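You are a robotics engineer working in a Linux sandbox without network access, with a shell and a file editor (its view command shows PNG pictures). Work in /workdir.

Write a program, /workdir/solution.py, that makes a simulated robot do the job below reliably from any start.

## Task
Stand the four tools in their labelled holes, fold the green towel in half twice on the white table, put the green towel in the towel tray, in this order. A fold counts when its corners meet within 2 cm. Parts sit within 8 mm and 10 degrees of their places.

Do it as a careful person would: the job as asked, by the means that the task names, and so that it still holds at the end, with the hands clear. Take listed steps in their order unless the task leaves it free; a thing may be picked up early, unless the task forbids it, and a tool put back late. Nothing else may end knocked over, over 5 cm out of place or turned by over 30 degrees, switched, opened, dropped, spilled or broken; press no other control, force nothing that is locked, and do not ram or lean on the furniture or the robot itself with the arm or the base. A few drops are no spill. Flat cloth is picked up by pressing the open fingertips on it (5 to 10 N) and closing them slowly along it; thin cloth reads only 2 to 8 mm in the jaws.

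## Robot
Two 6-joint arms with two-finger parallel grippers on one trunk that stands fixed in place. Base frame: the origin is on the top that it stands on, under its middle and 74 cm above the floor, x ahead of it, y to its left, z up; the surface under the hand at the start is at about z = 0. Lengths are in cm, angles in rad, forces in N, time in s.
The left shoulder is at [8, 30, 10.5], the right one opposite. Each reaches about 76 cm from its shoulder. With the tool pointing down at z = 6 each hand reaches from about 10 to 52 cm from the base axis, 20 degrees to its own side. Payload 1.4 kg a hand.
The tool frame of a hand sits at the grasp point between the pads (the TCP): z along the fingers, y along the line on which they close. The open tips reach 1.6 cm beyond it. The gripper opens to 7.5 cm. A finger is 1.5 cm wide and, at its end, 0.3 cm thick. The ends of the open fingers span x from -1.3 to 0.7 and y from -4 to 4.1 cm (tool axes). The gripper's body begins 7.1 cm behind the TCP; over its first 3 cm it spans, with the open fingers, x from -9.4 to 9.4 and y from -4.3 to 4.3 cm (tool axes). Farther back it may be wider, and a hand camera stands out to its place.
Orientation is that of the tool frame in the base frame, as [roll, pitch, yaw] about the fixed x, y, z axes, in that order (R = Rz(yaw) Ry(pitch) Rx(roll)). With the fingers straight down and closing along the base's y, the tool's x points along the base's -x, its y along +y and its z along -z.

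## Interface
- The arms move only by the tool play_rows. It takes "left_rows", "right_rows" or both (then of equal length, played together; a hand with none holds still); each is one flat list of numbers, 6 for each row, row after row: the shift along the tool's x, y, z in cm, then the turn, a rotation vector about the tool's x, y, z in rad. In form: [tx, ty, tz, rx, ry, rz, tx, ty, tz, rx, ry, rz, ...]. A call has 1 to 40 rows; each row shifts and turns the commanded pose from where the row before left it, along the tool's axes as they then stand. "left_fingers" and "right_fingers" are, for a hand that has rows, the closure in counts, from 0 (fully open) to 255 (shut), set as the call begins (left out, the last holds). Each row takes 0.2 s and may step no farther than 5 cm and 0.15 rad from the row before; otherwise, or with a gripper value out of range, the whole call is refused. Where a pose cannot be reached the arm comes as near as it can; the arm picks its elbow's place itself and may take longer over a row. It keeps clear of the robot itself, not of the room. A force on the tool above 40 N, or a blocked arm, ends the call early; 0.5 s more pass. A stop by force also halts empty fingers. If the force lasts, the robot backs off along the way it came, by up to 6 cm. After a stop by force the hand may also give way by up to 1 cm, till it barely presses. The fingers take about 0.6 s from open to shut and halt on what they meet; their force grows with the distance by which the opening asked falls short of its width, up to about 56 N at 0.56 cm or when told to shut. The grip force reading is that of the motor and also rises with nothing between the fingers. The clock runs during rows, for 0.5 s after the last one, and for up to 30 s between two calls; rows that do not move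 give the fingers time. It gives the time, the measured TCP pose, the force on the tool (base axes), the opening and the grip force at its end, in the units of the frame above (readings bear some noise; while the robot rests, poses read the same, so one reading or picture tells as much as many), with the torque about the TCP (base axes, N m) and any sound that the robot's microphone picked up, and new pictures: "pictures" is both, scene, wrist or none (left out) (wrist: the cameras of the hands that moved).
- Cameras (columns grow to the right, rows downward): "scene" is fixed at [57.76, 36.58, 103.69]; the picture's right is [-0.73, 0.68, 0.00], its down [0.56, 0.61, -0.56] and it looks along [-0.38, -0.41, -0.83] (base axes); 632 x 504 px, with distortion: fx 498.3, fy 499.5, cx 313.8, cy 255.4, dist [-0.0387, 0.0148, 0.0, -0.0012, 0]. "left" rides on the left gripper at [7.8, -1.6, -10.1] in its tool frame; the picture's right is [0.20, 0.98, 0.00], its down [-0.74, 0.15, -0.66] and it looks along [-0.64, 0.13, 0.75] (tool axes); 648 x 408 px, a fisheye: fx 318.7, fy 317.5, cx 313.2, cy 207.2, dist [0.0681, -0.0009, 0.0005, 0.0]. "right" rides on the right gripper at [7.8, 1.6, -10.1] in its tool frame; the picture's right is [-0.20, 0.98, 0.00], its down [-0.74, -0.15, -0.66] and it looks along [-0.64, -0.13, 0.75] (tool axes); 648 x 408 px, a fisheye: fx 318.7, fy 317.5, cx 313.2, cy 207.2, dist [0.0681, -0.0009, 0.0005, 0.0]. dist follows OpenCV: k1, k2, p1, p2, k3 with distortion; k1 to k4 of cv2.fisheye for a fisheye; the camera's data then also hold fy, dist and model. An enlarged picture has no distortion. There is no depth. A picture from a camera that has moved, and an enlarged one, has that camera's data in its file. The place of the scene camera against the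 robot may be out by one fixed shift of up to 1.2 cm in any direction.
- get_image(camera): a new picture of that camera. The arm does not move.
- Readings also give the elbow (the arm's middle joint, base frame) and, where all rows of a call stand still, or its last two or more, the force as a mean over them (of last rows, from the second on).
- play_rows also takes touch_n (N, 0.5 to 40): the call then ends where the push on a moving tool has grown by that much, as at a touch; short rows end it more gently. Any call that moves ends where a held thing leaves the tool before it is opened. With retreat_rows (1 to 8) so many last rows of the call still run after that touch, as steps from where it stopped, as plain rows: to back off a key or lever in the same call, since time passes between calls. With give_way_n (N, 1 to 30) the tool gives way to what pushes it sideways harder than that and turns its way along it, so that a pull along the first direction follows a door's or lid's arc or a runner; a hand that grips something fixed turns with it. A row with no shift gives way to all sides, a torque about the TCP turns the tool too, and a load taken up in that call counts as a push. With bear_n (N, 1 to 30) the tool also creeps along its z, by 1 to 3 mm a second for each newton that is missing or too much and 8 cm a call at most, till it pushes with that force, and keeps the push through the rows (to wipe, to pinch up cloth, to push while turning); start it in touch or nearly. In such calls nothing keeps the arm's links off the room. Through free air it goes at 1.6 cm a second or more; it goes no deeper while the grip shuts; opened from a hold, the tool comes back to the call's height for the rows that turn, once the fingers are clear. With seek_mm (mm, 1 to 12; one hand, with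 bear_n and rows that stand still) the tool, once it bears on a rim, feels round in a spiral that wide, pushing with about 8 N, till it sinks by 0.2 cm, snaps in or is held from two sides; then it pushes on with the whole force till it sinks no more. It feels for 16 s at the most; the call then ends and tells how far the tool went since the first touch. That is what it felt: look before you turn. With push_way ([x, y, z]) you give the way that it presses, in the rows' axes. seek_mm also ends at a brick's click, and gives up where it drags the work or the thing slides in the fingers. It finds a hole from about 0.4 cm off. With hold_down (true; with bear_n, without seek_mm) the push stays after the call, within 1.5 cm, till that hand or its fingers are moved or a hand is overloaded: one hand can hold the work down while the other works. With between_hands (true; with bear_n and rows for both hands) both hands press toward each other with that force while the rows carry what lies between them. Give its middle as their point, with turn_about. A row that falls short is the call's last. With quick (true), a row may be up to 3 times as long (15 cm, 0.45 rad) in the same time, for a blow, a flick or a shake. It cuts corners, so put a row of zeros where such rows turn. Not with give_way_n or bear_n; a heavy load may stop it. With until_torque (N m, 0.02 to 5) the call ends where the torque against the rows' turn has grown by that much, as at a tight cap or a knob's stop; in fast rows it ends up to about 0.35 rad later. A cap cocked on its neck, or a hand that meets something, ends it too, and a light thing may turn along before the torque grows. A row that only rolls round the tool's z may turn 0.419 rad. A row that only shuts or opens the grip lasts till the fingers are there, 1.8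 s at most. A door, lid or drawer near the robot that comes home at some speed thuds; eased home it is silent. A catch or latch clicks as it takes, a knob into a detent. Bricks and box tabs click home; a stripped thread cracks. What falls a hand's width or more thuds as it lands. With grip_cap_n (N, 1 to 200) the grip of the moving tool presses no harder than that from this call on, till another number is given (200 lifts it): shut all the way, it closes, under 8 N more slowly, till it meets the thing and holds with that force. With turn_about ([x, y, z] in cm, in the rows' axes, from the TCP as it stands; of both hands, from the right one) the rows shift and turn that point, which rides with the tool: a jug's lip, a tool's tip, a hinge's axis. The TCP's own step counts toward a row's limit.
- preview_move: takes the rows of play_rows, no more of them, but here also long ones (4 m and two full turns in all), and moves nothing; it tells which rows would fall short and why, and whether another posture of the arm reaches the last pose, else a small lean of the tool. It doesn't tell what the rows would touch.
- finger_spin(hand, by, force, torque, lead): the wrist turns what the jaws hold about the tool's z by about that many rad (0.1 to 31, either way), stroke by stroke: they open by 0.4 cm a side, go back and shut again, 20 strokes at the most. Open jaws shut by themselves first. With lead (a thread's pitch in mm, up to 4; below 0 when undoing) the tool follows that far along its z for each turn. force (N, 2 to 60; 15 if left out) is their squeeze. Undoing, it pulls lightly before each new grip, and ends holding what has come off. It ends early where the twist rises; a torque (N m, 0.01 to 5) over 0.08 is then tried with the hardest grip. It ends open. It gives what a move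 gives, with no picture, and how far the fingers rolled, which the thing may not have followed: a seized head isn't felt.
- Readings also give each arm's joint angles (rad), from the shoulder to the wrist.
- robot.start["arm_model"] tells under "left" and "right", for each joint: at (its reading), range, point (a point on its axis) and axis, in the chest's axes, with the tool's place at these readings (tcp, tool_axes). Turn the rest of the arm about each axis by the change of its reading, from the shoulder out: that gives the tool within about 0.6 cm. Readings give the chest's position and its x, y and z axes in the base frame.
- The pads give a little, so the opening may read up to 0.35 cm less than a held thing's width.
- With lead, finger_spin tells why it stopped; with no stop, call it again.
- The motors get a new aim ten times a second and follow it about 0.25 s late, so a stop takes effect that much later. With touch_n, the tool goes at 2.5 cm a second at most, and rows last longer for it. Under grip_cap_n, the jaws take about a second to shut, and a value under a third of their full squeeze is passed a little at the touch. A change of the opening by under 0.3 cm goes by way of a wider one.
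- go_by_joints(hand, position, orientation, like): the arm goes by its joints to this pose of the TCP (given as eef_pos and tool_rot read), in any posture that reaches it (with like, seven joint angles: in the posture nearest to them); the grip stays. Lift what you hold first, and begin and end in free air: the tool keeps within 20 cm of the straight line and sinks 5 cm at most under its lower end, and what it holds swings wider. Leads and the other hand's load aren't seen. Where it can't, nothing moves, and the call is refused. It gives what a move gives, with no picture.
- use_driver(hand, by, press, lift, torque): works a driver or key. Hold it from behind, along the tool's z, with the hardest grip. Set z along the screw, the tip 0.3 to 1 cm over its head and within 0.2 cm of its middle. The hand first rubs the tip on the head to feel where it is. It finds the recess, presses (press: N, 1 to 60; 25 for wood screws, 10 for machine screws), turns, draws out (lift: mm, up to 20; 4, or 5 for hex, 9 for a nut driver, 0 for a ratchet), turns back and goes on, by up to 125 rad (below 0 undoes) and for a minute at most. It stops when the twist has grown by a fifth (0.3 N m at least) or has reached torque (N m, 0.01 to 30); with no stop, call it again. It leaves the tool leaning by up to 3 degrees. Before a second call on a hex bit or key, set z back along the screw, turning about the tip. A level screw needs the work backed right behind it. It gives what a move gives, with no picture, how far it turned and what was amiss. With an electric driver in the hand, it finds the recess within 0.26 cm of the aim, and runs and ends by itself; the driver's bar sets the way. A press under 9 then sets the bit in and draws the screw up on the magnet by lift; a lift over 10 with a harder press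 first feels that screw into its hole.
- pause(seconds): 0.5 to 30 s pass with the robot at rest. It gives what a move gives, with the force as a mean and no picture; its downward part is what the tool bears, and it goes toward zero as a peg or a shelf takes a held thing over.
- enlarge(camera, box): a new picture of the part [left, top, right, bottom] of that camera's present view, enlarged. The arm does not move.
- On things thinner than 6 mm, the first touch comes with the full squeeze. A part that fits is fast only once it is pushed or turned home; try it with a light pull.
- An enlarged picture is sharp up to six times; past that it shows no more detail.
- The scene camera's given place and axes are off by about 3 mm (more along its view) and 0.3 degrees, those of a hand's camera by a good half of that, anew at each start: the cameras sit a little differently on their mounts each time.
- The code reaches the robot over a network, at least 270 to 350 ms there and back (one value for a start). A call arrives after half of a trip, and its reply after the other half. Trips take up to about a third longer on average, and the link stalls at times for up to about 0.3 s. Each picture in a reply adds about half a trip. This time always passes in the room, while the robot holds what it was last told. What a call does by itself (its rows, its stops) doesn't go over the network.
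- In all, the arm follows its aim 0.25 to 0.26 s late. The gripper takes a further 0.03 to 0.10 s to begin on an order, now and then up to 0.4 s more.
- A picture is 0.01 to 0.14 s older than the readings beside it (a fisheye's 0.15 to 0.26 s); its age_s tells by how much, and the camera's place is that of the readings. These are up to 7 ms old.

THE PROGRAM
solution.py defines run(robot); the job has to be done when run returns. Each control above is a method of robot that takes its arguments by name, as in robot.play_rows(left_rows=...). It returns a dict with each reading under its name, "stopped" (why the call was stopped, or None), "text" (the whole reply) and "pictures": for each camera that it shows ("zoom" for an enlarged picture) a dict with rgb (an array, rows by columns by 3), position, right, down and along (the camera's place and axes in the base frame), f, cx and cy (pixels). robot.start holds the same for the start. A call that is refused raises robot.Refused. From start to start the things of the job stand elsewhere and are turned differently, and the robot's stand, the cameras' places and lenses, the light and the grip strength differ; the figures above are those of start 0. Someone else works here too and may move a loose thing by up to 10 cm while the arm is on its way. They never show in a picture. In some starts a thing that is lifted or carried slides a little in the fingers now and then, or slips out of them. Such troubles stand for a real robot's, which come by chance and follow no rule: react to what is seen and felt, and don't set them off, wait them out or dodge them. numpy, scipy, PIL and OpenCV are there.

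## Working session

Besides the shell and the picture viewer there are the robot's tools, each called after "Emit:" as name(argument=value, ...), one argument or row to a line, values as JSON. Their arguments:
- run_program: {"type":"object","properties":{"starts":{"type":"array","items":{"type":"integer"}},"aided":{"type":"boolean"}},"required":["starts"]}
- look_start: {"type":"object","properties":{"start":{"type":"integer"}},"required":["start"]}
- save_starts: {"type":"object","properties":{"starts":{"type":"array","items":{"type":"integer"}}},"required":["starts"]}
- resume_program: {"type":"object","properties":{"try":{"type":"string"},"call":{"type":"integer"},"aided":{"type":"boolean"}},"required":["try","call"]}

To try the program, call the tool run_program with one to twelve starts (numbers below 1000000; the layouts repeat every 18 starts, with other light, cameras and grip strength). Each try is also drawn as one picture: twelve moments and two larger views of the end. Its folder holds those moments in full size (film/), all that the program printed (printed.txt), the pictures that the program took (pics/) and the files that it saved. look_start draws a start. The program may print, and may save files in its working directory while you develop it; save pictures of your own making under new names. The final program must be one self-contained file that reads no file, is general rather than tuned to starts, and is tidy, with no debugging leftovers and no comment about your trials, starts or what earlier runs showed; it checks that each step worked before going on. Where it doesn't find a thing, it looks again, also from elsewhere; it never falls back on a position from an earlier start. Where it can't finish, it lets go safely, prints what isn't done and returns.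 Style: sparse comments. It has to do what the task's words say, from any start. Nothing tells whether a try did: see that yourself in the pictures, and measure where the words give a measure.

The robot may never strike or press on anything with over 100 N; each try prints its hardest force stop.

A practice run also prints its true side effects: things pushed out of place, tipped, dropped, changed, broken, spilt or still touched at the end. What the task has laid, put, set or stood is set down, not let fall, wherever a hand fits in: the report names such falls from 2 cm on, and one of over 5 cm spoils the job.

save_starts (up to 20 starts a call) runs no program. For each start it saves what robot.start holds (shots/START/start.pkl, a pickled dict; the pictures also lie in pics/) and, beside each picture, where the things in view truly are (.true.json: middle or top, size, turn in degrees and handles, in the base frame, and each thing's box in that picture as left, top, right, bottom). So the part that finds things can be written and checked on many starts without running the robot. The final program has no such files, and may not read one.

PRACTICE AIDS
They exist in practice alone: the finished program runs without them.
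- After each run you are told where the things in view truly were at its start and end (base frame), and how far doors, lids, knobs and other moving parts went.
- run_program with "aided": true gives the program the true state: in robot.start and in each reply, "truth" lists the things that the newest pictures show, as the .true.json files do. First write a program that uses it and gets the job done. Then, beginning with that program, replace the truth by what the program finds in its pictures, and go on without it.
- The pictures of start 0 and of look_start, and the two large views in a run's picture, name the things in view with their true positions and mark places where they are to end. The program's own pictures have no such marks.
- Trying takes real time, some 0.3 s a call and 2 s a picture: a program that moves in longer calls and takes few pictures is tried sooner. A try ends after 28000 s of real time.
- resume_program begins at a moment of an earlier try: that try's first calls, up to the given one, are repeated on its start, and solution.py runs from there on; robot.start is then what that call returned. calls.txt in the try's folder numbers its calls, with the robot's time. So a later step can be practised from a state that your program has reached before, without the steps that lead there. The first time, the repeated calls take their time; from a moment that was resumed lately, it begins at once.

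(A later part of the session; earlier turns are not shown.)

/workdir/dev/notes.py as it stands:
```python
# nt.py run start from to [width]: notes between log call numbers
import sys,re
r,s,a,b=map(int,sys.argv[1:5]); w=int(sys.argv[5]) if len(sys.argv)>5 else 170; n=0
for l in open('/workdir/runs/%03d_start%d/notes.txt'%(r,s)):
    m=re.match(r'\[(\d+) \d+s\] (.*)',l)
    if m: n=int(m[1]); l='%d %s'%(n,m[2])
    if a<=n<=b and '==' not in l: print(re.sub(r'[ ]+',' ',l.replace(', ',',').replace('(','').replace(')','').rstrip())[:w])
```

```bash
cd /workdir; python3 dev/sm.py 68 | cut -c1-800; for s in $(seq 72 83); do python3 dev/notes.py 68 $s 0 999 210 | grep " lower \|strip? \|pack?\|tray?" | grep -v "strip? \[[2-4]" | sed "s/^/$s: /; s/, 0\. *\]/]/g; s/ 0\. \]/]/"; done
```

```text
72: @89 UNRAVEL g.33 <out of the left hand's reach> @117 UNRAVEL g.33 c148:0.15 span158:32.1 @166 UNRAVEL g.23 c191:0.22 span196:45.4 <the towel is out of reach> @208 SMOOTH <the towel is out of reach> @216 SMOOTH <the towel is out of reach> @224 SMOOTH <the towel is out of reach> @232 SMOOTH <the towel is out of reach> @240 UNRAVEL g.18 c269:0.20 span274:45.4 g.2 @311 FOLD_ONCE g.18,.16 <the towel did not come to lie flat> @369 FOLD_ONCE g.19,.16 @457 FOLD_TWICE g.22,.25 @550 PUT_AWAY max 2.0 2.0 real time 2000 cpu 53
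73: <the brush is no longer where it was> @109 UNRAVEL g.19 c132:0.20 span138:45.4 @146 SMOOTH g.38,.22 @177 FOLD_ONCE <the towel is out of reach> @185 FOLD_ONCE <the towel is out of reach> @193 FOLD_ONCE <the towel is out of reach> @201 FOLD_ONCE <the towel is out of reach> @209 SMOOTH g.38,.28 @241 UNRAVEL g.21 c267:0.18 span275:45.0 @283 UNRAVEL g.17 c312:0.19 span317:45.6 g.18 @355 FOLD_ONCE g.15,.17 <the towel did not come to lie flat> @415 FOLD_ONCE g.16,.2 <the towel did not come to lie flat> @499 FOLD_ONCE g.17,.13 <the towel did not come to lie flat> @559 FOLD_ONCE g.16,.16 @611 FOLD_TWICE max 39.6 39.6 real time 1965 cpu 59
74: @97 UNRAVEL g.27 c127:0.21 span136:41.3 @144 UNRAVEL g.23 c171:0.02 c185:0.20 span191:45.4 @199 SMOOTH g.31,.22 @230 FOLD_ONCE g.16,.19 <the towel did not come to lie flat> @313 FOLD_ONCE g.18,.25 <the towel did not come to lie flat> @397 FOLD_ONCE g.19,.3 <the towel did not come to lie flat> @480 FOLD_ONCE g.2,.16 <the towel did not come to lie flat> @563 SMOOTH g.17,.23 @596 FOLD_ONCE max 39.6 39.6 real time 1967 cpu 55
75: <stopped in row 18 (right hand): the held thing> <the plate cleaner is no longer where it was> <the plate cleaner is no longer where it was> <the plate cleaner is no longer where it was> <the plate cleaner is no longer where it was> NOTDONE NOTDONE NOTDONE max 23.3 23.3 real time 324 cpu 25
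76: <stopped in row 8 (right hand): the held thing > @115 UNRAVEL g.26 c145:0.07 span151:45.2 @159 SMOOTH g.34,.23 @193 FOLD_ONCE g.18,.14 @281 FOLD_TWICE g.27,.26 @368 PUT_AWAY g.39,.32 @454 LIES_IN_TRAY max 0.7 0.9 real time 1474 cpu 41
77: @89 UNRAVEL g.26 c116:0.24 span122:45.4 @130 SMOOTH g.26,.31 @162 UNRAVEL g.27 c192:0.19 span198:45.3 @206 SMOOTH g.26,.32 @240 UNRAVEL g.39 c272:0.27 span283:42.8 @291 UNRAVEL g.27 c317:0.27 span322:45.6 @330 UNRAVEL max 48.4 48.4 real time 1387 cpu 31
78: @124 UNRAVEL g.21 c152:0.20 span157:45.7 @165 SMOOTH g.24,.19 @197 FOLD_ONCE g.17,.19 <the towel did not come to lie flat> @256 FOLD_ONCE g.0,.17 <the left hand does not hold the towel> @310 SMOOTH g.44,.24 @339 SMOOTH g.36,.02 <the right hand does not hold the towel> @368 UNRAVEL g.34 c393:0.21 span401:43.3 @409 UNRAVEL g.29 c439:0.22 span444:45.4 @452 UNRAVEL g.19 c482:0.26 span487:45.7 @495 SMOOTH g.21,.34 @524 FOLD_ONCE g.17,.19 <the towel did not come to lie flat> @602 FOLD_ONCE max 41.7 41.7 real time 1927 cpu 52
79: @87 UNRAVEL g.17 c113:0.07 span120:45.5 @128 FOLD_ONCE g.18,.11 @213 FOLD_TWICE g.27,.25 @319 PUT_AWAY g.29,.33 @382 LIES_IN_TRAY max 1.6 1.6 real time 1222 cpu 37
80: @94 UNRAVEL g.22 c125:0.20 span130:45.7 @138 SMOOTH g.39,.2 @182 FOLD_ONCE g.19,.17 <the towel did not come to lie flat> @240 FOLD_ONCE g.13,.14 <the towel did not come to lie flat> @322 FOLD_ONCE g.15,.0 <the right hand does not hold the towel> @418 SMOOTH g.19,.26 @470 FOLD_ONCE g.19,.16 @537 FOLD_TWICE g.23,.23 @628 PUT_AWAY g.25,.38 @738 LIES_IN_TRAY max 0.6 0.6 real time 2102 cpu 67
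81: @90 UNRAVEL g.19 c121:0.19 span128:45.2 @136 UNRAVEL g.0 <the right hand does not hold the towel> @156 UNRAVEL g.0 <the right hand does not hold the towel> @175 UNRAVEL g.25 c202:0.21 span209:45.0 <the towel is out of reach> @221 UNRAVEL max 43.6 43.6 real time 787 cpu 22
82: @109 UNRAVEL g.15 c134:0.00 c146:0.22 span152:45.7 @160 SMOOTH g.2,.21 @191 FOLD_ONCE g.11,.16 <the towel did not come to lie flat> @269 FOLD_ONCE g.17,.17 @336 FOLD_TWICE g.22,.2 @448 PUT_AWAY <the towel is no longer as it was> @476 PUT_AWAY <the towel is no longer as it was> @481 PUT_AWAY <the towel is no longer as it was> @486 PUT_AWAY g.42,.16 @595 LIES_IN_TRAY max 11.1 11.1 real time 1777 cpu 58
83: @87 UNRAVEL g.18 c113:0.16 span118:45.5 @126 UNRAVEL g.19 c152:0.01 c165:0.17 span170:45.6 @178 SMOOTH g.0,.36 <the left hand does not hold the towel> @201 SMOOTH g.23,.3 @233 UNRAVEL g.16 c268:0.00 c280:0.22 span290:45.1 @298 UNRAVEL g.16 c322:0.19 span327:45.2 @335 UNRAVEL max 46.9 46.9 real time 1271 cpu 29
72: 356 lower [[49.73, 0.55],[ 47.58,-38.24]] [[ 2.2 ,-1.1 , 0.11],[ 0.1,-0.9, 0.1]]
72: 359 lower [[49.99, 0.74],[ 47.86,-38.24]] [[ 2.47,-1.05, 0.11],[ 0.37,-1.03, 0.1 ]]
72: 437 lower [[48.33, 1.55],[ 48.15,-37.62]] [[ 0.89,-0.16, 0.15],[ 1.03,-0.11, 0.08]]
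72: 457 strip? [15.02 40.2] 0.953 [0.2,0.2,0.1],[ 0.7,-0.6, 0.2],[ 0.4,39.3, 0.2],'max 39.3 39.3'
72: 526 lower [[46.12,-0.75],[ 45.41,-15.32]] [[-0.48,-2.18, 0.1 ],[-2.88,-2.93, 0.01]]
72: 530 lower [[46.56,-0.31],[ 45.95,-15.11]] [[-0.04,-1.65, 0.1 ],[-2.34,-2.56, 0.01]]
73: 402 lower [[44.11,-2.41],[ 46.7 ,-37.24]] [[-3.66,-4.53,-0.08],[-0.71, 0.56,-0.2 ]]
73: 405 lower [[50.57, 2.39],[ 51.52,-36.42]] [[ 2.8 ,-0.16,-0.08],[ 4.11, 1.1 ,-0.2 ]]
73: 486 lower [[51.23, 0.93],[ 50.06,-38.49]] [[ 3.03,-0.72,-0.06],[ 3.07,-0.7 ,-0.19]]
73: 489 lower [[53.87, 1.81],[ 54.07,-37.02]] [[ 5.67, 0.07,-0.06],[ 7.08, 0.46,-0.19]]
73: 546 lower [[49.94, 1.41],[ 49.72,-37.62]] [[ 1.62,-0.63,-0.05],[ 2.73, 0.27,-0.2 ]]
73: 549 lower [[52.61, 1.93],[ 51.5 ,-37.42]] [[ 4.3 ,-0.34,-0.05],[ 4.51, 0.3 ,-0.2 ]]
73: 588 lower [[50.18, 0.84],[ 49.06,-38.69]] [[ 2.27,-1.22,-0.06],[ 1.89,-0.79,-0.19]]
73: 591 lower [[48.17, 1.09],[ 45.18,-37.74]] [[ 0.26,-0.91,-0.06],[-2. , 0.22,-0.19]]
74: 300 lower [[ 35.1 ,-18.03],[ 34.53,-33.79]] [[-12.68,-19.07, 0.32],[-11.78, 4.18, 0.11]]
74: 303 lower [[ 35.58,-18.03],[ 34.5 ,-37.27]] [[-12.2 ,-19.31, 0.32],[-11.81, 0.58, 0.11]]
74: 384 lower [[ 34.64,-18.03],[ 33.45,-41.59]] [[-12.81,-18.99, 0.29],[-12.77, -3.78, 0.12]]
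74: 387 lower [[ 34.9 ,-18.03],[ 36.31,-21.72]] [[-12.55,-19.36, 0.29],[-9.91,15.91, 0.12]]
74: 467 lower [[ 34.05,-18.03],[ 36.62,-19.12]] [[-13.47,-18.97, 0.3 ],[-10.56, 19.15, 0.11]]
74: 470 lower [[ 34.02,-18.03],[ 36.52,-19.96]] [[-13.5 ,-19.26, 0.3 ],[-10.66, 18.1 , 0.11]]
74: 550 lower [[ 35.09,-18.03],[ 34.75,-32.73]] [[-12.27,-19.24, 0.32],[-11.41, 5.17, 0.11]]
74: 553 lower [[ 32.97,-18.03],[ 35.17,-31.47]] [[-14.38,-19.48, 0.32],[-11. , 6.25, 0.11]]
76: 261 lower [[47.71, 2.71],[ 48.53,-36.76]] [[0.6 ,0.93,0.27],[1.77,1.01,0.17]]
76: 281 strip? [14.8 39.87] 0.997 [-0.1,-0.1, 0.5],[-0.3, 0.1, 0.4],[ 0.1,-39.3],'max 39.3 39.3'
76: 348 lower [[48.04, 0.36],[ 47.65,-14.51]] [[ 0.8 ,-1. , 0.26],[-0.1 ,-1.68, 0.12]]
76: 368 pack? [20.05 15.26] 0.984 rel [[-0.1,0.3,0.0],[0.1,0.2,0.3],[-0.2,-0.4,-0.2],[0.2,-0.0,-0.2]] max 0.7 0.9
76: 454 tray? [10.56 8.41] [19.59 15.4 0. ] 0.952 rel [[-0.1,0.0,-0.0],[0.3,-0.2,0.3],[-0.4,-0.2,-0.2],[0.1,0.2,-0.1]] max 0.7 0.9
78: 243 lower [[49.43, 1.4 ],[ 49.71,-37.84]] [[ 1.46,-0.17,-0.05],[2.17,0.34,0.17]]
78: 246 lower [[52.41, 1.44],[ 53.47,-37.82]] [[ 4.44,-0.18,-0.05],[5.92,0.08,0.17]]
78: 589 lower [[47.5 ,-0.44],[ 46.11,-39.55]] [[ 0.75,-1.82,-0.09],[-2.24,-1.51, 0.22]]
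78: 592 lower [[48.59,-0.53],[ 46.55,-39.64]] [[ 1.84,-2.05,-0.09],[-1.8 ,-1.7 , 0.22]]
79: 193 lower [[48.83,-0. ],[ 47.52,-39.17]] [[ 1.62,-1.21, 0.25],[ 0.11,-0.9 ,-0.26]]
79: 213 strip? [14.94 39.98] 0.987 [ 0.4, 0. ,-0.2],[-0.5, 0.6],[ 1.4,39. ,-0.5],'max 39.6 39.6'
79: 299 lower [[45.96, 3.17],[ 45.63,-11.73]] [[-1.09, 1.69, 0.24],[-1. , 1.14,-0.25]]
79: 319 pack? [20.6 15.4] 0.984 rel [[-0.6,-0.7,-0.2],[-0.3,-0.5,0.0],[0.5,0.8,-0.2],[0.4,0.3,0.4]] max 1.9 1.9
79: 382 tray? [9.83 9.21] [18.95 17.92 0. ] 0.936 rel [[-0.1,-0.8,-0.1],[-0.1,-0.3,0.1],[0.0,0.8,-0.0],[0.1,0.5,0.2]] max 1.6 1.6
80: 227 lower [[49.7, 0.8],[ 49.73,-37.94]] [[ 2.07,-0.65,-0.04],[ 2.02,-0.18, 0.4 ]]
80: 230 lower [[50.65, 0.98],[ 50.08,-38.17]] [[ 3.02,-0.76,-0.04],[ 2.37,-0.79, 0.4 ]]
80: 309 lower [[50.32,-0. ],[ 48.62,-39.17]] [[ 2.07,-1.52,-0.04],[ 1.75,-1.41, 0.38]]
80: 312 lower [[50.76,-0.05],[ 48.8 ,-39.36]] [[ 2.52,-1.68,-0.04],[ 1.94,-1.65, 0.38]]
80: 517 lower [[49.13, 0.24],[ 48. ,-38.88]] [[ 1.37,-1.26,-0.03],[ 0.34,-0.73, 0.39]]
80: 537 strip? [15.14 39.97] 0.987 [ 0.7, 0.2,-0.2],[ 0.6, 0.1,-0.3],[ 0.4,-39. , 0.3],'max 39.2 39.2'
80: 608 lower [[47.11, 0.29],[ 46.1 ,-14.38]] [[ 0.02,-0.98,-0.03],[-1.48,-1.4 , 0.34]]
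80: 628 pack? [20.41 14.87] 1.004 rel [[-0.1,0.1,0.2],[0.3,0.1,0.0],[-0.1,-0.2,-0.1],[-0.0,-0.1,-0.2]] max 0.5 0.5
82: 256 lower [[44.99, 0.58],[ 44.01,-38.82]] [[-1.52,-0.37, 0.12],[-3. ,-0.27,-0.47]]
82: 259 lower [[49.29, 0.58],[ 48.43,-38.86]] [[ 2.78,-0.49, 0.12],[ 1.42,-0.48,-0.47]]
82: 316 lower [[48.36, 1.72],[ 48.91,-37.64]] [[1.51,0.71,0.1 ],[ 1.61, 0.76,-0.45]]
82: 336 strip? [15. 39.6] 0.999 [ 0.4, 0.1,-0.6],[ 0.1, 0.4,-0.3],[ 0.4,39. ,-0.3],'max 39.4 39.4'
82: 424 lower [[49.58, 5.16],[ 47.22,-13.02]] [[2.41,3.69,0.12],[ 1.15, 0.33,-0.43]]
82: 428 lower [[51.8 , 3.82],[ 44.91,-13.62]] [[4.63,2.4 ,0.12],[-1.15,-0.1 ,-0.43]]
82: 448 pack? [21.42 17.92] 0.917 rel [[4.1,2.3,-0.5],[1.1,-4.3,-0.4],[0.9,-2.0,0.4],[-6.0,4.0,0.4]] max 11.0 11.0
82: 476 pack? [21.71 17.98] 0.911 rel [[3.3,2.9,-1.2],[1.9,-4.1,-0.0],[1.4,-1.8,0.6],[-6.6,3.0,0.6]] max 11.1 11.1
82: 481 pack? [21.71 17.98] 0.911 rel [[3.3,2.9,-1.2],[1.9,-4.1,-0.0],[1.4,-1.8,0.6],[-6.6,3.0,0.6]] max 11.1 11.1
82: 486 pack? [21.71 17.98] 0.911 rel [[3.3,2.9,-1.2],[1.9,-4.1,-0.0],[1.4,-1.8,0.6],[-6.6,3.0,0.6]] max 11.1 11.1
82: 595 tray? [11.01 12.44] [21.6 18.42 0. ] 0.924 rel [[1.1,2.1,-0.4],[1.7,-4.2,0.3],[3.5,-1.6,-0.5],[-6.3,3.6,0.5]] max 11.1 11.1
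```

```bash
cd /workdir && for s in 72 73 74 76 78 79 80 82; do python3 dev/notes.py 68 $s 0 999 210 | grep " hanging \[\]\| drawn in" | sed "s/^/$s: /; s/ \[\] / /; s/,0.1\]/]/g" | awk '{ if ($3=="hanging") {h=$0} else print h, $5}' | cut -c1-190; done; python3 dev/lm.py 4 400 68_73 402 489 68_74 300 68_78 246 68_82 424 428 448 68_72 530
```

```text
72: 354 hanging [[54.1,-36.7,29.3],[52.7,-38.7,0.5],[47.7,-1.0],[53.7,0.7,27.8]] [[30.3,-36.7,14.0],[47.7,-38.8],[49.8,0.2,0.7],[30.2,0.9,13.5]]
72: 357 hanging [[54.0,-36.8,29.5],[52.5,-38.8,0.3],[52.1,0.4,-1.6],[53.3,0.6,28.1]] [[30.3,-36.6,13.7],[47.9,-38.7],[50.0,0.4,0.7],[30.2,1.0,13.2]]
72: 435 hanging [[48.3,-38.0],[54.2,-36.5,28.8],[54.5,-0.5,28.1],[49.0,0.8]] [[48.2,-37.9],[30.0,-36.7,13.8],[31.3,0.0,13.1],[48.5,1.3,0.3]]
72: 523 hanging [[54.6,-16.1,1.1],[53.5,-16.0,1.4],[54.1,-11.1,40.1],[54.7,-10.5,39.7]] [[45.3,-15.6,0.3],[45.3,-15.5],[23.7,-11.6,18.1],[23.7,-10.9,17.4]]
72: 527 hanging [[55.3,-15.7,0.6],[53.6,-16.0,0.8],[54.1,-11.3,39.5],[54.7,-10.7,39.2]] [[45.9,-15.3,0.3],[45.9,-15.2],[24.0,-11.7,17.9],[23.9,-11.1,17.2]]
73: 400 hanging [[45.6,0.4,0.4],[53.5,0.5,27.0],[54.7,-36.6,26.9],[46.8,-37.6]] [[41.2,0.2,0.6],[29.8,1.2,12.9],[29.6,-36.7,13.4],[44.0,-37.6]]
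73: 403 hanging [[49.0,1.6,0.3],[52.9,0.4,28.3],[54.4,-37.3,27.4],[49.0,-37.1]] [[50.5,2.3],[29.7,1.5,12.6],[30.0,-36.5,12.7],[51.2,-36.5,0.7]]
73: 484 hanging [[53.9,-0.3,26.8],[47.5,1.4],[47.0,-37.4,0.5],[54.1,-36.8,27.2]] [[29.8,0.0,11.9],[51.3,0.7,-0.9],[50.7,-38.8],[29.6,-36.8,13.6]]
73: 487 hanging [[53.8,-0.5,27.8],[50.8,1.6,-1.0],[54.6,-37.9,-2.1],[53.9,-37.3,27.5]] [[29.9,0.1,12.0],[51.6,1.6,-2.4],[51.4,-37.9,-2.7],[29.9,-36.5,13.1]]
73: 544 hanging [[47.6,1.6],[53.9,0.3,27.6],[54.2,-37.1,27.3],[48.2,-37.3]] [[49.7,1.3],[29.7,0.7,12.9],[29.9,-36.9,13.7],[49.6,-37.8,0.4]]
73: 547 hanging [[50.7,1.6],[53.4,0.3,28.3],[53.9,-37.4,27.8],[50.0,-37.5]] [[51.2,1.7,-1.1],[30.1,0.9,12.5],[29.8,-36.8,13.3],[51.2,-37.6,0.4]]
73: 586 hanging [[53.7,0.1,26.9],[47.6,0.5,0.3],[47.0,-38.5,0.2],[54.2,-37.0,27.9]] [[29.8,0.5,12.5],[49.7,0.7],[48.9,-38.7],[30.5,-36.8,13.9]]
73: 589 hanging [[53.3,-0.3,28.0],[49.8,0.9],[49.1,-38.7],[53.9,-37.5,27.9]] [[29.7,0.5,11.9],[47.8,0.9],[44.9,-38.5],[30.2,-36.8,13.5]]
74: 298 hanging [[54.3,-0.1,28.2],[48.2,-1.0],[50.3,-39.3,0.8],[53.1,-36.7,30.1]] [[30.6,0.0,13.6],[50.1,-2.3],[45.7,-41.1],[29.1,-37.4,14.4]]
74: 301 hanging [[53.9,0.0,28.4],[52.2,-0.5,-1.0],[49.8,-39.8,1.2],[52.5,-37.2,30.6]] [[30.8,0.2,13.1],[50.8,-2.2,0.0],[46.3,-41.1],[29.3,-37.2,14.2]]
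74: 382 hanging [[49.5,1.1],[54.8,-0.6,27.3],[53.0,-36.4,29.0],[49.0,-36.8,0.2]] [[48.7,0.8],[30.8,-0.9,12.9],[28.6,-37.2,14.3],[48.0,-38.1]]
74: 385 hanging [[50.8,0.7,0.2],[54.3,-0.8,28.0],[52.4,-37.0,30.7],[51.2,-38.7,1.3]] [[48.8,1.5],[31.1,-0.6,12.6],[28.9,-37.0,13.9],[48.5,-37.6,0.5]]
74: 465 hanging [[54.7,-0.4,27.8],[50.0,-0.8,1.1],[48.7,-38.7,0.2],[52.6,-36.4,29.2]] [[30.9,-0.6,13.4],[50.0,-2.6],[46.5,-41.2],[28.9,-37.4,14.5]]
74: 468 hanging [[54.1,-0.6,28.5],[53.4,-1.4,-0.3],[48.5,-39.6,1.5],[52.1,-37.4,30.5]] [[31.0,-0.3,12.9],[50.7,-2.4,0.0],[46.9,-41.1],[29.0,-37.2,14.2]]
74: 548 hanging [[49.5,0.3],[55.1,-0.6,26.6],[53.5,-36.4,29.7],[53.2,-38.0,0.4]] [[48.2,0.9],[30.1,-0.9,12.3],[29.4,-37.0,13.6],[47.6,-37.9,0.6]]
74: 551 hanging [[52.2,1.1,0.3],[54.6,-0.6,27.3],[52.9,-36.5,30.5],[53.6,-38.1,1.2]] [[48.3,1.4],[30.3,-0.7,12.0],[29.6,-36.8,13.2],[48.1,-37.5,0.7]]
76: 259 hanging [[49.3,2.0],[53.1,0.5,28.2],[54.3,-36.7,27.8],[47.4,-36.6]] [[47.8,2.3],[30.0,0.9,13.9],[29.2,-36.7,13.5],[48.6,-36.7]]
76: 345 hanging [[54.2,-10.6,38.3],[53.9,-10.9,38.4],[49.8,-13.0],[53.9,-12.2,-1.2]] [[22.7,-11.6,17.8],[22.8,-11.8,18.2],[47.3,-14.7],[47.7,-14.3,0.4]]
78: 241 hanging [[55.0,-36.9,27.4],[49.4,-36.4],[50.1,1.7,0.5],[53.2,0.4,29.1]] [[30.1,-36.8,13.6],[49.3,-38.0],[49.0,1.3],[30.1,0.3,13.8]]
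78: 244 hanging [[54.3,-37.2,28.0],[49.3,-35.5,0.4],[49.1,1.9,0.6],[52.6,0.4,29.7]] [[30.0,-36.6,13.3],[52.1,-38.1,-2.0],[50.6,1.3,-2.7],[30.6,0.4,13.5]]
78: 587 hanging [[52.9,0.2,28.6],[47.9,0.2,0.4],[50.4,-38.7],[54.8,-36.3,27.4]] [[29.3,0.2,13.8],[47.5,-0.4],[45.9,-39.6,0.3],[30.3,-36.2,13.6]]
78: 590 hanging [[52.5,0.0,29.1],[49.9,0.1,0.4],[52.0,-39.1,0.3],[54.9,-36.6,28.0]] [[29.7,0.4,13.3],[48.6,-0.6],[46.3,-39.8,0.2],[30.3,-36.1,13.3]]
79: 191 hanging [[53.3,-36.2,28.5],[50.6,-39.0,0.8],[47.5,0.2,0.4],[53.6,0.2,27.9]] [[29.9,-37.0,12.9],[47.3,-39.1,0.7],[48.6,0.2],[30.1,0.4,13.3]]
79: 296 hanging [[49.5,-11.5,0.2],[54.3,-11.0,-0.2],[53.7,-10.4,39.5],[53.0,-11.2,39.1]] [[45.3,-11.6],[45.5,-11.1,0.3],[22.4,-10.6,17.5],[21.8,-11.3,17.9]]
80: 225 hanging [[48.6,-1.2],[53.6,0.4,27.7],[54.8,-36.9,28.9],[52.0,-38.0,-0.4]] [[49.6,1.0],[30.0,0.3,13.0],[30.0,-36.9,14.1],[49.6,-38.2]]
80: 228 hanging [[52.0,0.1,-0.9],[53.3,0.2,28.5],[54.7,-37.1,29.0],[54.5,-37.9,-0.7]] [[50.5,1.0],[30.2,0.6,12.5],[29.9,-36.5,13.9],[50.0,-38.3]]
80: 307 hanging [[53.6,0.6,28.3],[47.4,0.3],[49.3,-38.4],[54.8,-37.1,28.8]] [[30.4,0.4,13.3],[50.2,-0.2],[48.5,-39.1],[30.1,-36.9,14.1]]
80: 310 hanging [[53.1,0.3,29.1],[52.2,0.7,-0.7],[51.4,-38.0,-0.3],[54.2,-37.3,29.0]] [[30.4,0.5,12.9],[50.6,-0.3],[48.6,-39.2],[30.0,-36.9,13.9]]
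80: 515 hanging [[53.6,0.0,28.1],[47.2,0.2],[50.1,-38.5,0.2],[55.0,-36.8,28.8]] [[30.1,0.1,13.1],[49.0,0.4],[48.0,-38.5,0.5],[30.0,-36.9,13.9]]
80: 605 hanging [[54.6,-11.2,38.1],[54.5,-11.5,38.4],[48.8,-13.2],[48.5,-12.6,0.2]] [[22.7,-12.0,17.4],[22.8,-12.3,17.6],[45.8,-14.3,0.5],[45.9,-14.3]]
82: 254 hanging [[47.9,-38.9,0.5],[52.6,-37.4,28.9],[52.8,0.3,28.3],[46.8,0.1]] [[39.6,-38.6,0.2],[29.4,-37.8,13.2],[29.6,0.2,13.8],[40.5,0.5]]
82: 257 hanging [[49.2,-38.8,0.4],[52.2,-37.4,29.5],[52.5,0.3,29.2],[48.6,0.3,0.2]] [[48.3,-38.8],[29.5,-37.7,12.9],[29.5,0.3,13.5],[49.0,0.4,0.2]]
82: 314 hanging [[52.9,-36.7,28.4],[50.6,-38.1],[46.8,0.6],[52.9,0.5,28.5]] [[29.0,-37.5,12.6],[48.8,-37.4],[48.4,1.8],[29.4,0.4,14.1]]
82: 421 hanging [[49.0,-5.7],[55.9,-10.3,0.0],[52.5,-12.0,39.2],[52.9,-7.2,28.3]] [[49.7,-6.4],[47.7,-12.9],[21.0,-12.0,17.6],[16.8,-6.6,7.2]]
82: 425 hanging [[51.7,-2.6,-1.6],[53.1,-9.0,-0.3],[52.3,-11.9,39.1],[52.5,-6.3,28.2]] [[49.6,-7.0],[47.4,-13.7],[21.2,-12.2,17.7],[17.7,-6.5,7.3]]
```

View /workdir/v/m.png

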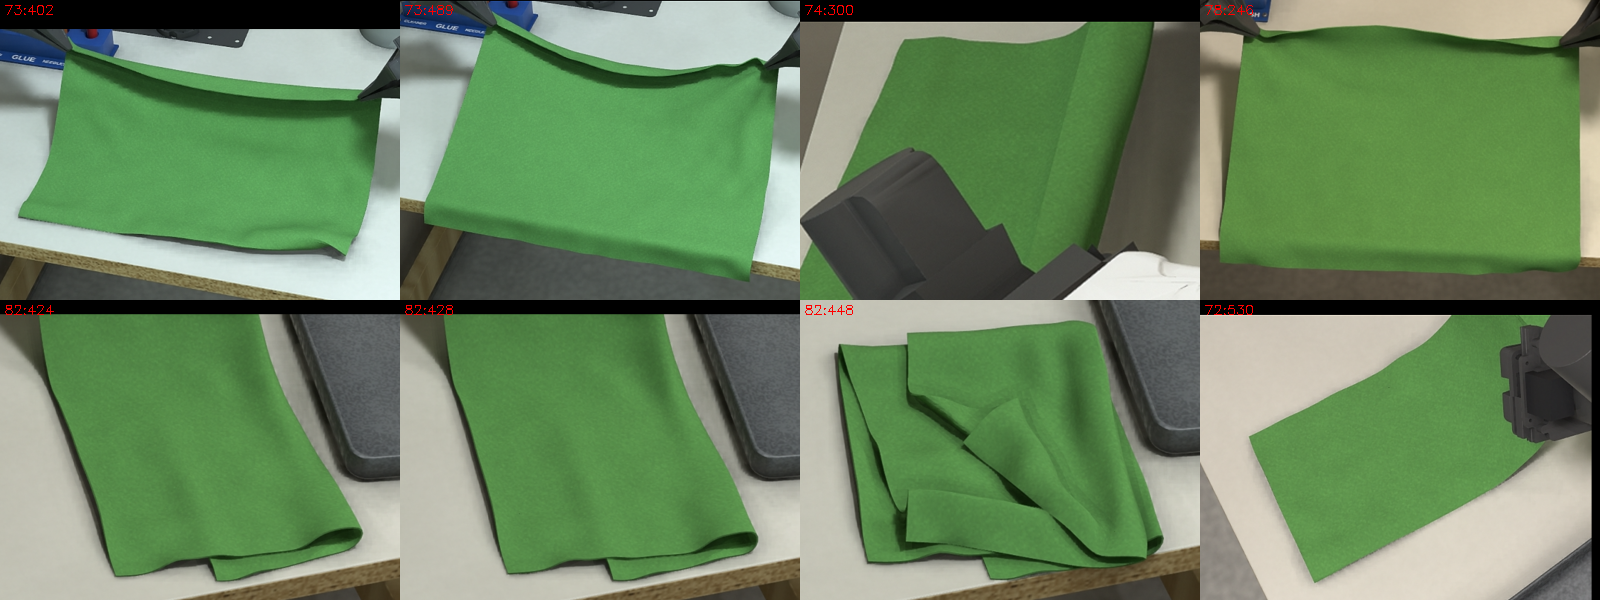

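```bash
cd /workdir && wc -l src/*.py && cat src/80_towel.py
```

```text
    54 src/00_head.py
    95 src/10_camera.py
    64 src/12_colour.py
   104 src/20_arm.py
    84 src/22_fit.py
   120 src/24_room.py
   151 src/30_rig.py
   146 src/40_things.py
   387 src/50_tools.py
    30 src/55_tray.py
   135 src/60_cloth.py
   282 src/70_hands.py
   145 src/75_clamps.py
   280 src/80_towel.py
    21 src/90_run.py
  2098 total
HOIST = vec(33, -26, 62)
HEM = 2.5


class TowelJob:
    """Each step looks whether the towel lies as the step before should have left it, and declines if it does not."""

    def __init__(self, rig):
        self.rig, self.left, self.right = rig, rig.left, rig.right
        self.hands = Hands(rig)
        self.clamps = Clamps(self.hands)
        self.steps = [self.unravel, self.smooth, self.fold_once, self.fold_twice, self.put_away, self.lies_in_tray]
        self.stage, self.tries = 0, [0] * len(self.steps)
        self.tray, self.known_corner = None, None

    def run(self, fixtures):
        self.hands.fixtures = fixtures
        self.look_for_tray(self.rig.scene)
        for _ in range(28):
            try:
                self.advance(self.survey())
            except Failed as problem:
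                print("Trying again:", problem)
                self.clamps.let_go()
                self.hands.let_go()
            if self.stage == len(self.steps):
                return

    def undone(self):
        return ["the towel is not folded twice"] * (self.stage < 4) + ["the folded towel is not in the tray"] * (self.stage < 6)

    def advance(self, shape):
        show(shape)  #DEV
        self.stage = max(self.stage, 2)
        while True:
            self.tries[self.stage] += 1
            dev_stage(self)  #DEV
            self.tries[self.stage + 1:] = [0] * len(self.tries[self.stage + 1:])
            if self.stage < 2 and shape.rim[:, 0].max() > FRONT - 1.5:
                shape = self.pull_back(shape)
            if (self.stage == 0 or self.tries[self.stage] <= 4) and self.steps[self.stage](shape):
                break
            self.stage -= 1
        self.stage += 1

    def survey(self):
        """Finds the towel and the tray, with the free arms out of the way."""
        rig, hands, spots = self.rig, self.hands, WORK_AREA
        for attempt in range(3):
            for arm in rig.arms:
                if arm not in hands.holding:
                    rig.stand_aside(arm, spots, hands.around(arm), always=not attempt)
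            view = rig.scene_view()
            self.look_for_tray(view)
            shape = find_towel(view)
            if shape is None:
                spots = Map(TABLE_LOW + [35 * attempt, 0], TABLE_HIGH - [35 * (attempt == 0), 0], 7.0).points()
                continue
            spots = shape.rim[::12]
            if attempt or hands.holding or not view.hides(spots).any():
                return self.close_up(spots)
        raise Failed("the towel is not to be seen")

    def look_for_tray(self, view):
        self.tray = find_tray(view) or self.tray
        self.hands.obstacles = self.hands.fixtures + ([block(self.tray, TRAY)] if self.tray else [])

    def close_up(self, spots):
        shape = find_towel(self.rig.zoom(np.vstack([spots + 4 * quadrant for quadrant in QUADRANTS])))
        if shape is None:
            raise Failed("the towel is not to be seen")
        return shape

    def pull_back(self, shape):
        """Shoves the towel away from the table's edge."""
        frames = [Pose(x * AHEAD, np.eye(3)) for x in (shape.rim[:, 0].max(), FRONT - 7)]
        spots = Map([20, -45], [FRONT - 4, 10], 1.0).points()
        for spot in sorted(spots[shape.depth(spots) > 2], key=lambda spot: norm(spot - shape.middle)):
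            pinch = self.hands.feasible(self.right, spot, [0, -0.5], 7.4, shape.nearest_corner(spot), frames)
            if pinch:
                self.hands.shove(shape, {self.right: pinch})
                return self.survey()
        return shape

    def at_corner(self, arm, corner):
        """With the finger plates facing outward if that can be, as they would catch more cloth otherwise."""
        yaws = bearing(-corner.inward) + vec(0, 0.3, -0.3, 0.6, -0.6, np.pi, 2.8, -2.8, 2.5, -2.5)
        return self.hands.feasible(arm, corner.inset(2.0 + self.hands.misses), yaws, 4.5, corner.inset(1.5))

    def unravel(self, shape):
        """Hung from anywhere, the towel's lowest point is a corner; hung from a corner, it is the opposite one."""
        hands, left, right = self.hands, self.left, self.right
        known = self.known_corner if hands.misses < 2 else None
        corners = sorted(shape.corners(3.0), key=lambda corner: corner.angle if known is None else norm(corner.pos - known))
        options = [(arm, corner) for arm in (right, left) for corner in corners if self.at_corner(arm, corner)]
        if not options:
            raise Failed("the towel is out of reach")
        arm, corner = options[(self.tries[0] - 1) // 2 % min(len(options), 3) if known is None else 0]
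        hands.pinch(shape, {arm: self.at_corner(arm, corner)})
        self.known_corner = None
        if arm is left:
            hands.carry({left: [tip_of(left) + 40 * UP, vec(28, -12, 40), vec(28, -12, 6)]})
            hands.release([left])
            return True
        hands.carry({right: [tip_of(right) + 8 * UP, HOIST]}, {right: -1.3}, step=3.0, rest=3)
        tip, side = HOIST - (TOWEL_DIAGONAL - 3) * UP, 0.0
        for attempt in range(4):
            tip = hands.sight_tip(left, tip)
            side = np.copysign(0.5, -side) if attempt else np.clip((HOIST - tip) @ heading(0.32) / 7, -0.5, 0.5)
            if hands.catch(left, tip, side - 1.25, 0.6 + 0.7 * attempt):
                self.lay_taut(norm(tip_of(right) - tip))
                return True
            hands.check_hold()
        raise Failed("the towel's lowest corner was not caught")

    def lay_taut(self, length):
        """Lays the towel down by its diagonal. One hand then changes over to a trailing corner, to get hold of a long edge."""
        hands, left, right = self.hands, self.left, self.right
        along, way, end = heading(-1.27), heading(np.pi + 0.2), vec(16, 1, 0)
        start, span = end - 25 * way + 27 * UP, min(length, TOWEL_DIAGONAL - 4)
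        hands.carry({right: [at(start + (span - 10) * along, 44)]}, {right: bearing(along)}, step=3.0)
        hands.carry({left: [start], right: [start + span * along]}, dict.fromkeys(self.rig.arms, bearing(along)), rest=3)
        span = hands.tighten(TOWEL_DIAGONAL - 2)
        note("span", span, Cs())
        hands.lay({left: end, right: end + span * along}, way, [(25, 23), (16, 17), (3, 3.5), (0, 1.5)])
        shape = self.close_up(np.array([end + x * along - y * way for x in (0, span) for y in (0, 20)]))
        show(shape)  #DEV
        held = {arm: Corner(at(tip_of(arm), 0) - 1.5 * side * along, side * along, 0) for arm, side in ((left, 1), (right, -1))}
        keepers = [left, right] if span > TOWEL_DIAGONAL - 9 else [left]
        edge = self.far_edge(shape, [Edge(shape, (held[arm], corner)) for arm in keepers for corner in shape.corners()])
        if edge and edge.right is held[right]:
            hands.release([left])
            self.pinch_and_smooth(shape, edge)
        else:
            self.known_corner = end
            hands.release(self.rig.arms)

    def along_edge(self, edge):
        """A pinch near each end of the edge that is not held yet, with the ridges along it; None for one out of reach."""
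        pinches, shift = {}, 0.4 * self.hands.misses
        for arm, corner, side in ((self.left, edge.left, 1), (self.right, edge.right, -1)):
            square = corner in edge.square
            point = corner.pos + 1.9 * side * edge.along + (HEM + shift) * edge.inward if square else corner.inset(2.9 + 2 * shift)
            yaws = bearing(side * edge.along) + side * np.linspace(0, 0.6, 13)
            if corner.angle:
                pinches[arm] = self.hands.feasible(arm, point, yaws, (3.4 if square else 4.5) + shift, corner.inset(1.5))
        return pinches

    def draw_in(self, taut=False):
        """Lets the towel hang before the table and draws it in over the edge, which unrolls its lower hem."""
        hands, left, right, along = self.hands, self.left, self.right, heading(-1.52)
        end, span = vec(24, -1, 0), min(norm(tip_of(right) - tip_of(left)) + 0.5, TOWEL_LONG)
        beyond = TABLE_HIGH[0] + 5 - end[0]
        start = end + beyond * AHEAD + (TOWEL_SHORT - 3) * UP
        hands.hang({left: start, right: start + span * along}, {arm: bearing(along * -np.sign(hands.yaws[arm])) for arm in (left, right)})
        if taut:
            span = hands.tighten(TOWEL_LONG - 2)
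        hands.lay({left: end, right: end + span * along}, -AHEAD, [(beyond, 16), (beyond - 7, 13), (0, 11.5)])

    def lay_short(self):
        """Puts the held edge down on the towel, leaving the far edge bare."""
        self.hands.lay({arm: tip_of(arm) + 7.5 * AHEAD for arm in self.rig.arms}, AHEAD, [(4, 5), (0, 1.8)])
        self.hands.release(self.rig.arms)

    def pinch_and_smooth(self, shape, edge):
        self.hands.pinch(shape, self.along_edge(edge))
        self.draw_in(taut=True)
        self.lay_short()

    def smooth(self, shape):
        """Draws the towel over the table by its far edge, after which the other edge lies flat."""
        edge = shape.area > 0.43 * TOWEL_AREA and self.far_edge(shape, shape.edges())
        if edge:
            self.pinch_and_smooth(shape, edge)
        return bool(edge)

    def far_edge(self, shape, edges):
        """The long edge on the far side that is best to grip. Of two flaps, the upper one shows its edge throughout."""
        edges = [edge for edge in edges if abs(edge.length - TOWEL_LONG) < 4.5 and edge.inward[0] < -0.5 and edge.follows_cloth
                 and (edge.left in edge.square and edge.free[:6].all() or edge.right in edge.square and edge.free[-6:].all())
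                 and (edge.clean or edge.free.all() or shape.seam(edge) > 0.02)]
        note("flaps", [(e.left.pos[:2], e.right.pos[:2], len(e.square), e.free.all(), round(shape.seam(e), 4), round(unit(shape.view.pos - e.middle) @ e.inward, 2)) for e in edges])
        edges.sort(reverse=True, key=lambda edge: 2.0 * edge.clean + 1.0 * edge.free.all() + shape.seam(edge)
                   + 0.01 * unit(shape.view.pos - edge.middle) @ edge.inward)
        return next((edge for edge in edges if all(self.along_edge(edge).values())), None)

    def end_corners(self, shape, inside, way=AHEAD):
        return {arm: shape.end(inside, way, arm.side * np.cross(UP, way)) for arm in self.rig.arms}

    def shove(self, shape, start, goal, pads):
        """Shoves the towel from start to goal, each given as x, y and yaw, and finds it again.

        The pads tell each hand where to press: how far behind start, how far to its left, and at which yaw."""
        frames = [Pose(at(step, 0), turn(step[2] * UP)) for step in np.linspace(start, goal, int(abs(start[2]) / 0.13) + 2)]
        spots = {arm: frames[0].to_world([-back, aside, 0]) for arm, (back, aside, _) in pads.items()}
        self.hands.shove(shape, {arm: Pinch(spot, start[2] + pads[arm][2], 7.4, shape.nearest_corner(spot), frames)
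                                 for arm, spot in spots.items()})
        return self.survey()

    def take_end(self, shape, way, y, pads):
        """Shoves the towel until its end that lies toward way stands out over the table's edge at y, and grips it there."""
        goal = vec(FRONT + OVERHANG, y, 0)
        for slack in (0.5, 0.6, 0.8, 1.0):
            corners = self.end_corners(shape, shape.middle, way)
            left, right = corners[self.left].pos, corners[self.right].pos
            wide = norm(left - right) > TOWEL_SHORT
            start = at((left + right) / 2, wrap(bearing(left - right) - np.pi / 2) if wide else bearing(way))
            note("end", left, right, start, Cs())
            if abs(start - goal) @ [1, 0, 14 if wide else 4] < slack and abs(start[1] - y) < 2.5:
                return self.clamps.grip(shape, corners)
            shape = self.shove(shape, start, goal, pads)
            way = AHEAD if wide else Oblong(shape).ahead
        raise Failed("the towel did not come to lie at the table's edge")

    def lower_half(self, length, y):
        """Lays the lower half of the held cloth down. Gives its corners, and whether they lie as flat cloth would."""
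        clamps, inside = self.clamps, vec(FRONT - 10, y, 0)
        for _ in range(2):
            clamps.draw_in(length, y)
            shape = self.close_up(inside + QUADRANTS * [10, clamps.span / 2 + 3, 0])
            show(shape)  #DEV
            corners = self.end_corners(shape, inside)
            errors = [corner.pos + clamps.grips[arm] - [FRONT - 3, tip_of(arm)[1], 0] for arm, corner in corners.items()]
            note("lower", [corner.pos for corner in corners.values()], errors)
            if np.abs(errors).max() < 2.0:
                return corners, True
        return corners, False

    def fold_once(self, shape):
        edge = next((edge for edge in shape.edges() if edge.clean and edge.inward[0] < -0.6), None)
        if edge is None or shape.area < 0.575 * TOWEL_AREA:
            return False
        self.take_end(shape, -edge.inward, -18.5, {self.left: (9, 11, -0.8), self.right: (9, -11, 0)})
        corners, flat = self.lower_half(TOWEL_SHORT, -18.5)
        if not flat:
            self.clamps.carry(([37, -18.5, 2.5], LOW_PITCH, 0))
            self.clamps.release()
            raise Failed("the towel did not come to lie flat")
        self.clamps.lay_on(corners)
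        return True

    def fold_twice(self, shape):
        strip = Oblong(shape)
        note("strip?", strip.size, strip.fill, cdiff())
        width, length = sorted(strip.size[:2])
        if not (strip.fill > 0.92 and 38 < length < 41.5 and 13.9 < width < 16.2):
            return False
        if strip.size[1] == length:
            start = at(strip.pose.to_world([0, length / 2, 0]), bearing(strip.leftward))
            shape = self.shove(shape, start, vec(FRONT - 0.5, -6, 0), {self.left: (9, 0, -1.57), self.right: (30, 0, -0.92)})
        self.take_end(shape, Oblong(shape).ahead, -6, {self.right: (14, 0, 0)})
        self.clamps.lay_on(self.lower_half(TOWEL_LONG, -6)[0])
        return True

    def put_away(self, shape):
        """Takes the folded towel by its open end, so that the corners stay together, and lays it into the tray."""
        clamps, pack = self.clamps, Oblong(shape)
        note("pack?", pack.size, pack.fill, *spread4())
        if not (pack.fill > 0.8 and abs(pack.size[0] - 20) < 3 and abs(pack.size[1] - 15.5) < 3):
            return False
        if self.tray is None:
            raise Failed("the tray is not to be seen")
        self.take_end(shape, pack.ahead, -6, {self.right: (9, 0, 0)})
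        profile = [([-2, -1.5, 22], 0.75), ([-6, -1.5, 19], 0.55), ([-4.5, -1.3, 15], 0.4), ([0, -1, 9], 0.45), ([9.4, 0, 2.0], 0.5)]
        clamps.carry((clamps.middle() + [-7, 0, 22], 0.8, 0))
        self.look_for_tray(self.rig.scene_view())
        yaw = bearing(self.tray.rot[:, 0])
        note("tray", self.tray.pos, yaw, TRUTH.get("tray", {}).get("top"))
        dev_look(self.hands, [], "hanging")  #DEV
        clamps.carry(*[(self.tray.to_world(point), pitch, yaw) for point, pitch in profile])
        dev_look(self.hands, self.rig.arms, "in")  #DEV
        clamps.leave_flat(TRAY_FLOOR)
        return True

    def lies_in_tray(self, shape):
        pack = Oblong(shape)
        note("tray?", abs(self.tray.to_local(shape.rim)).max(0), pack.size, pack.fill, *spread4())
        return True
```

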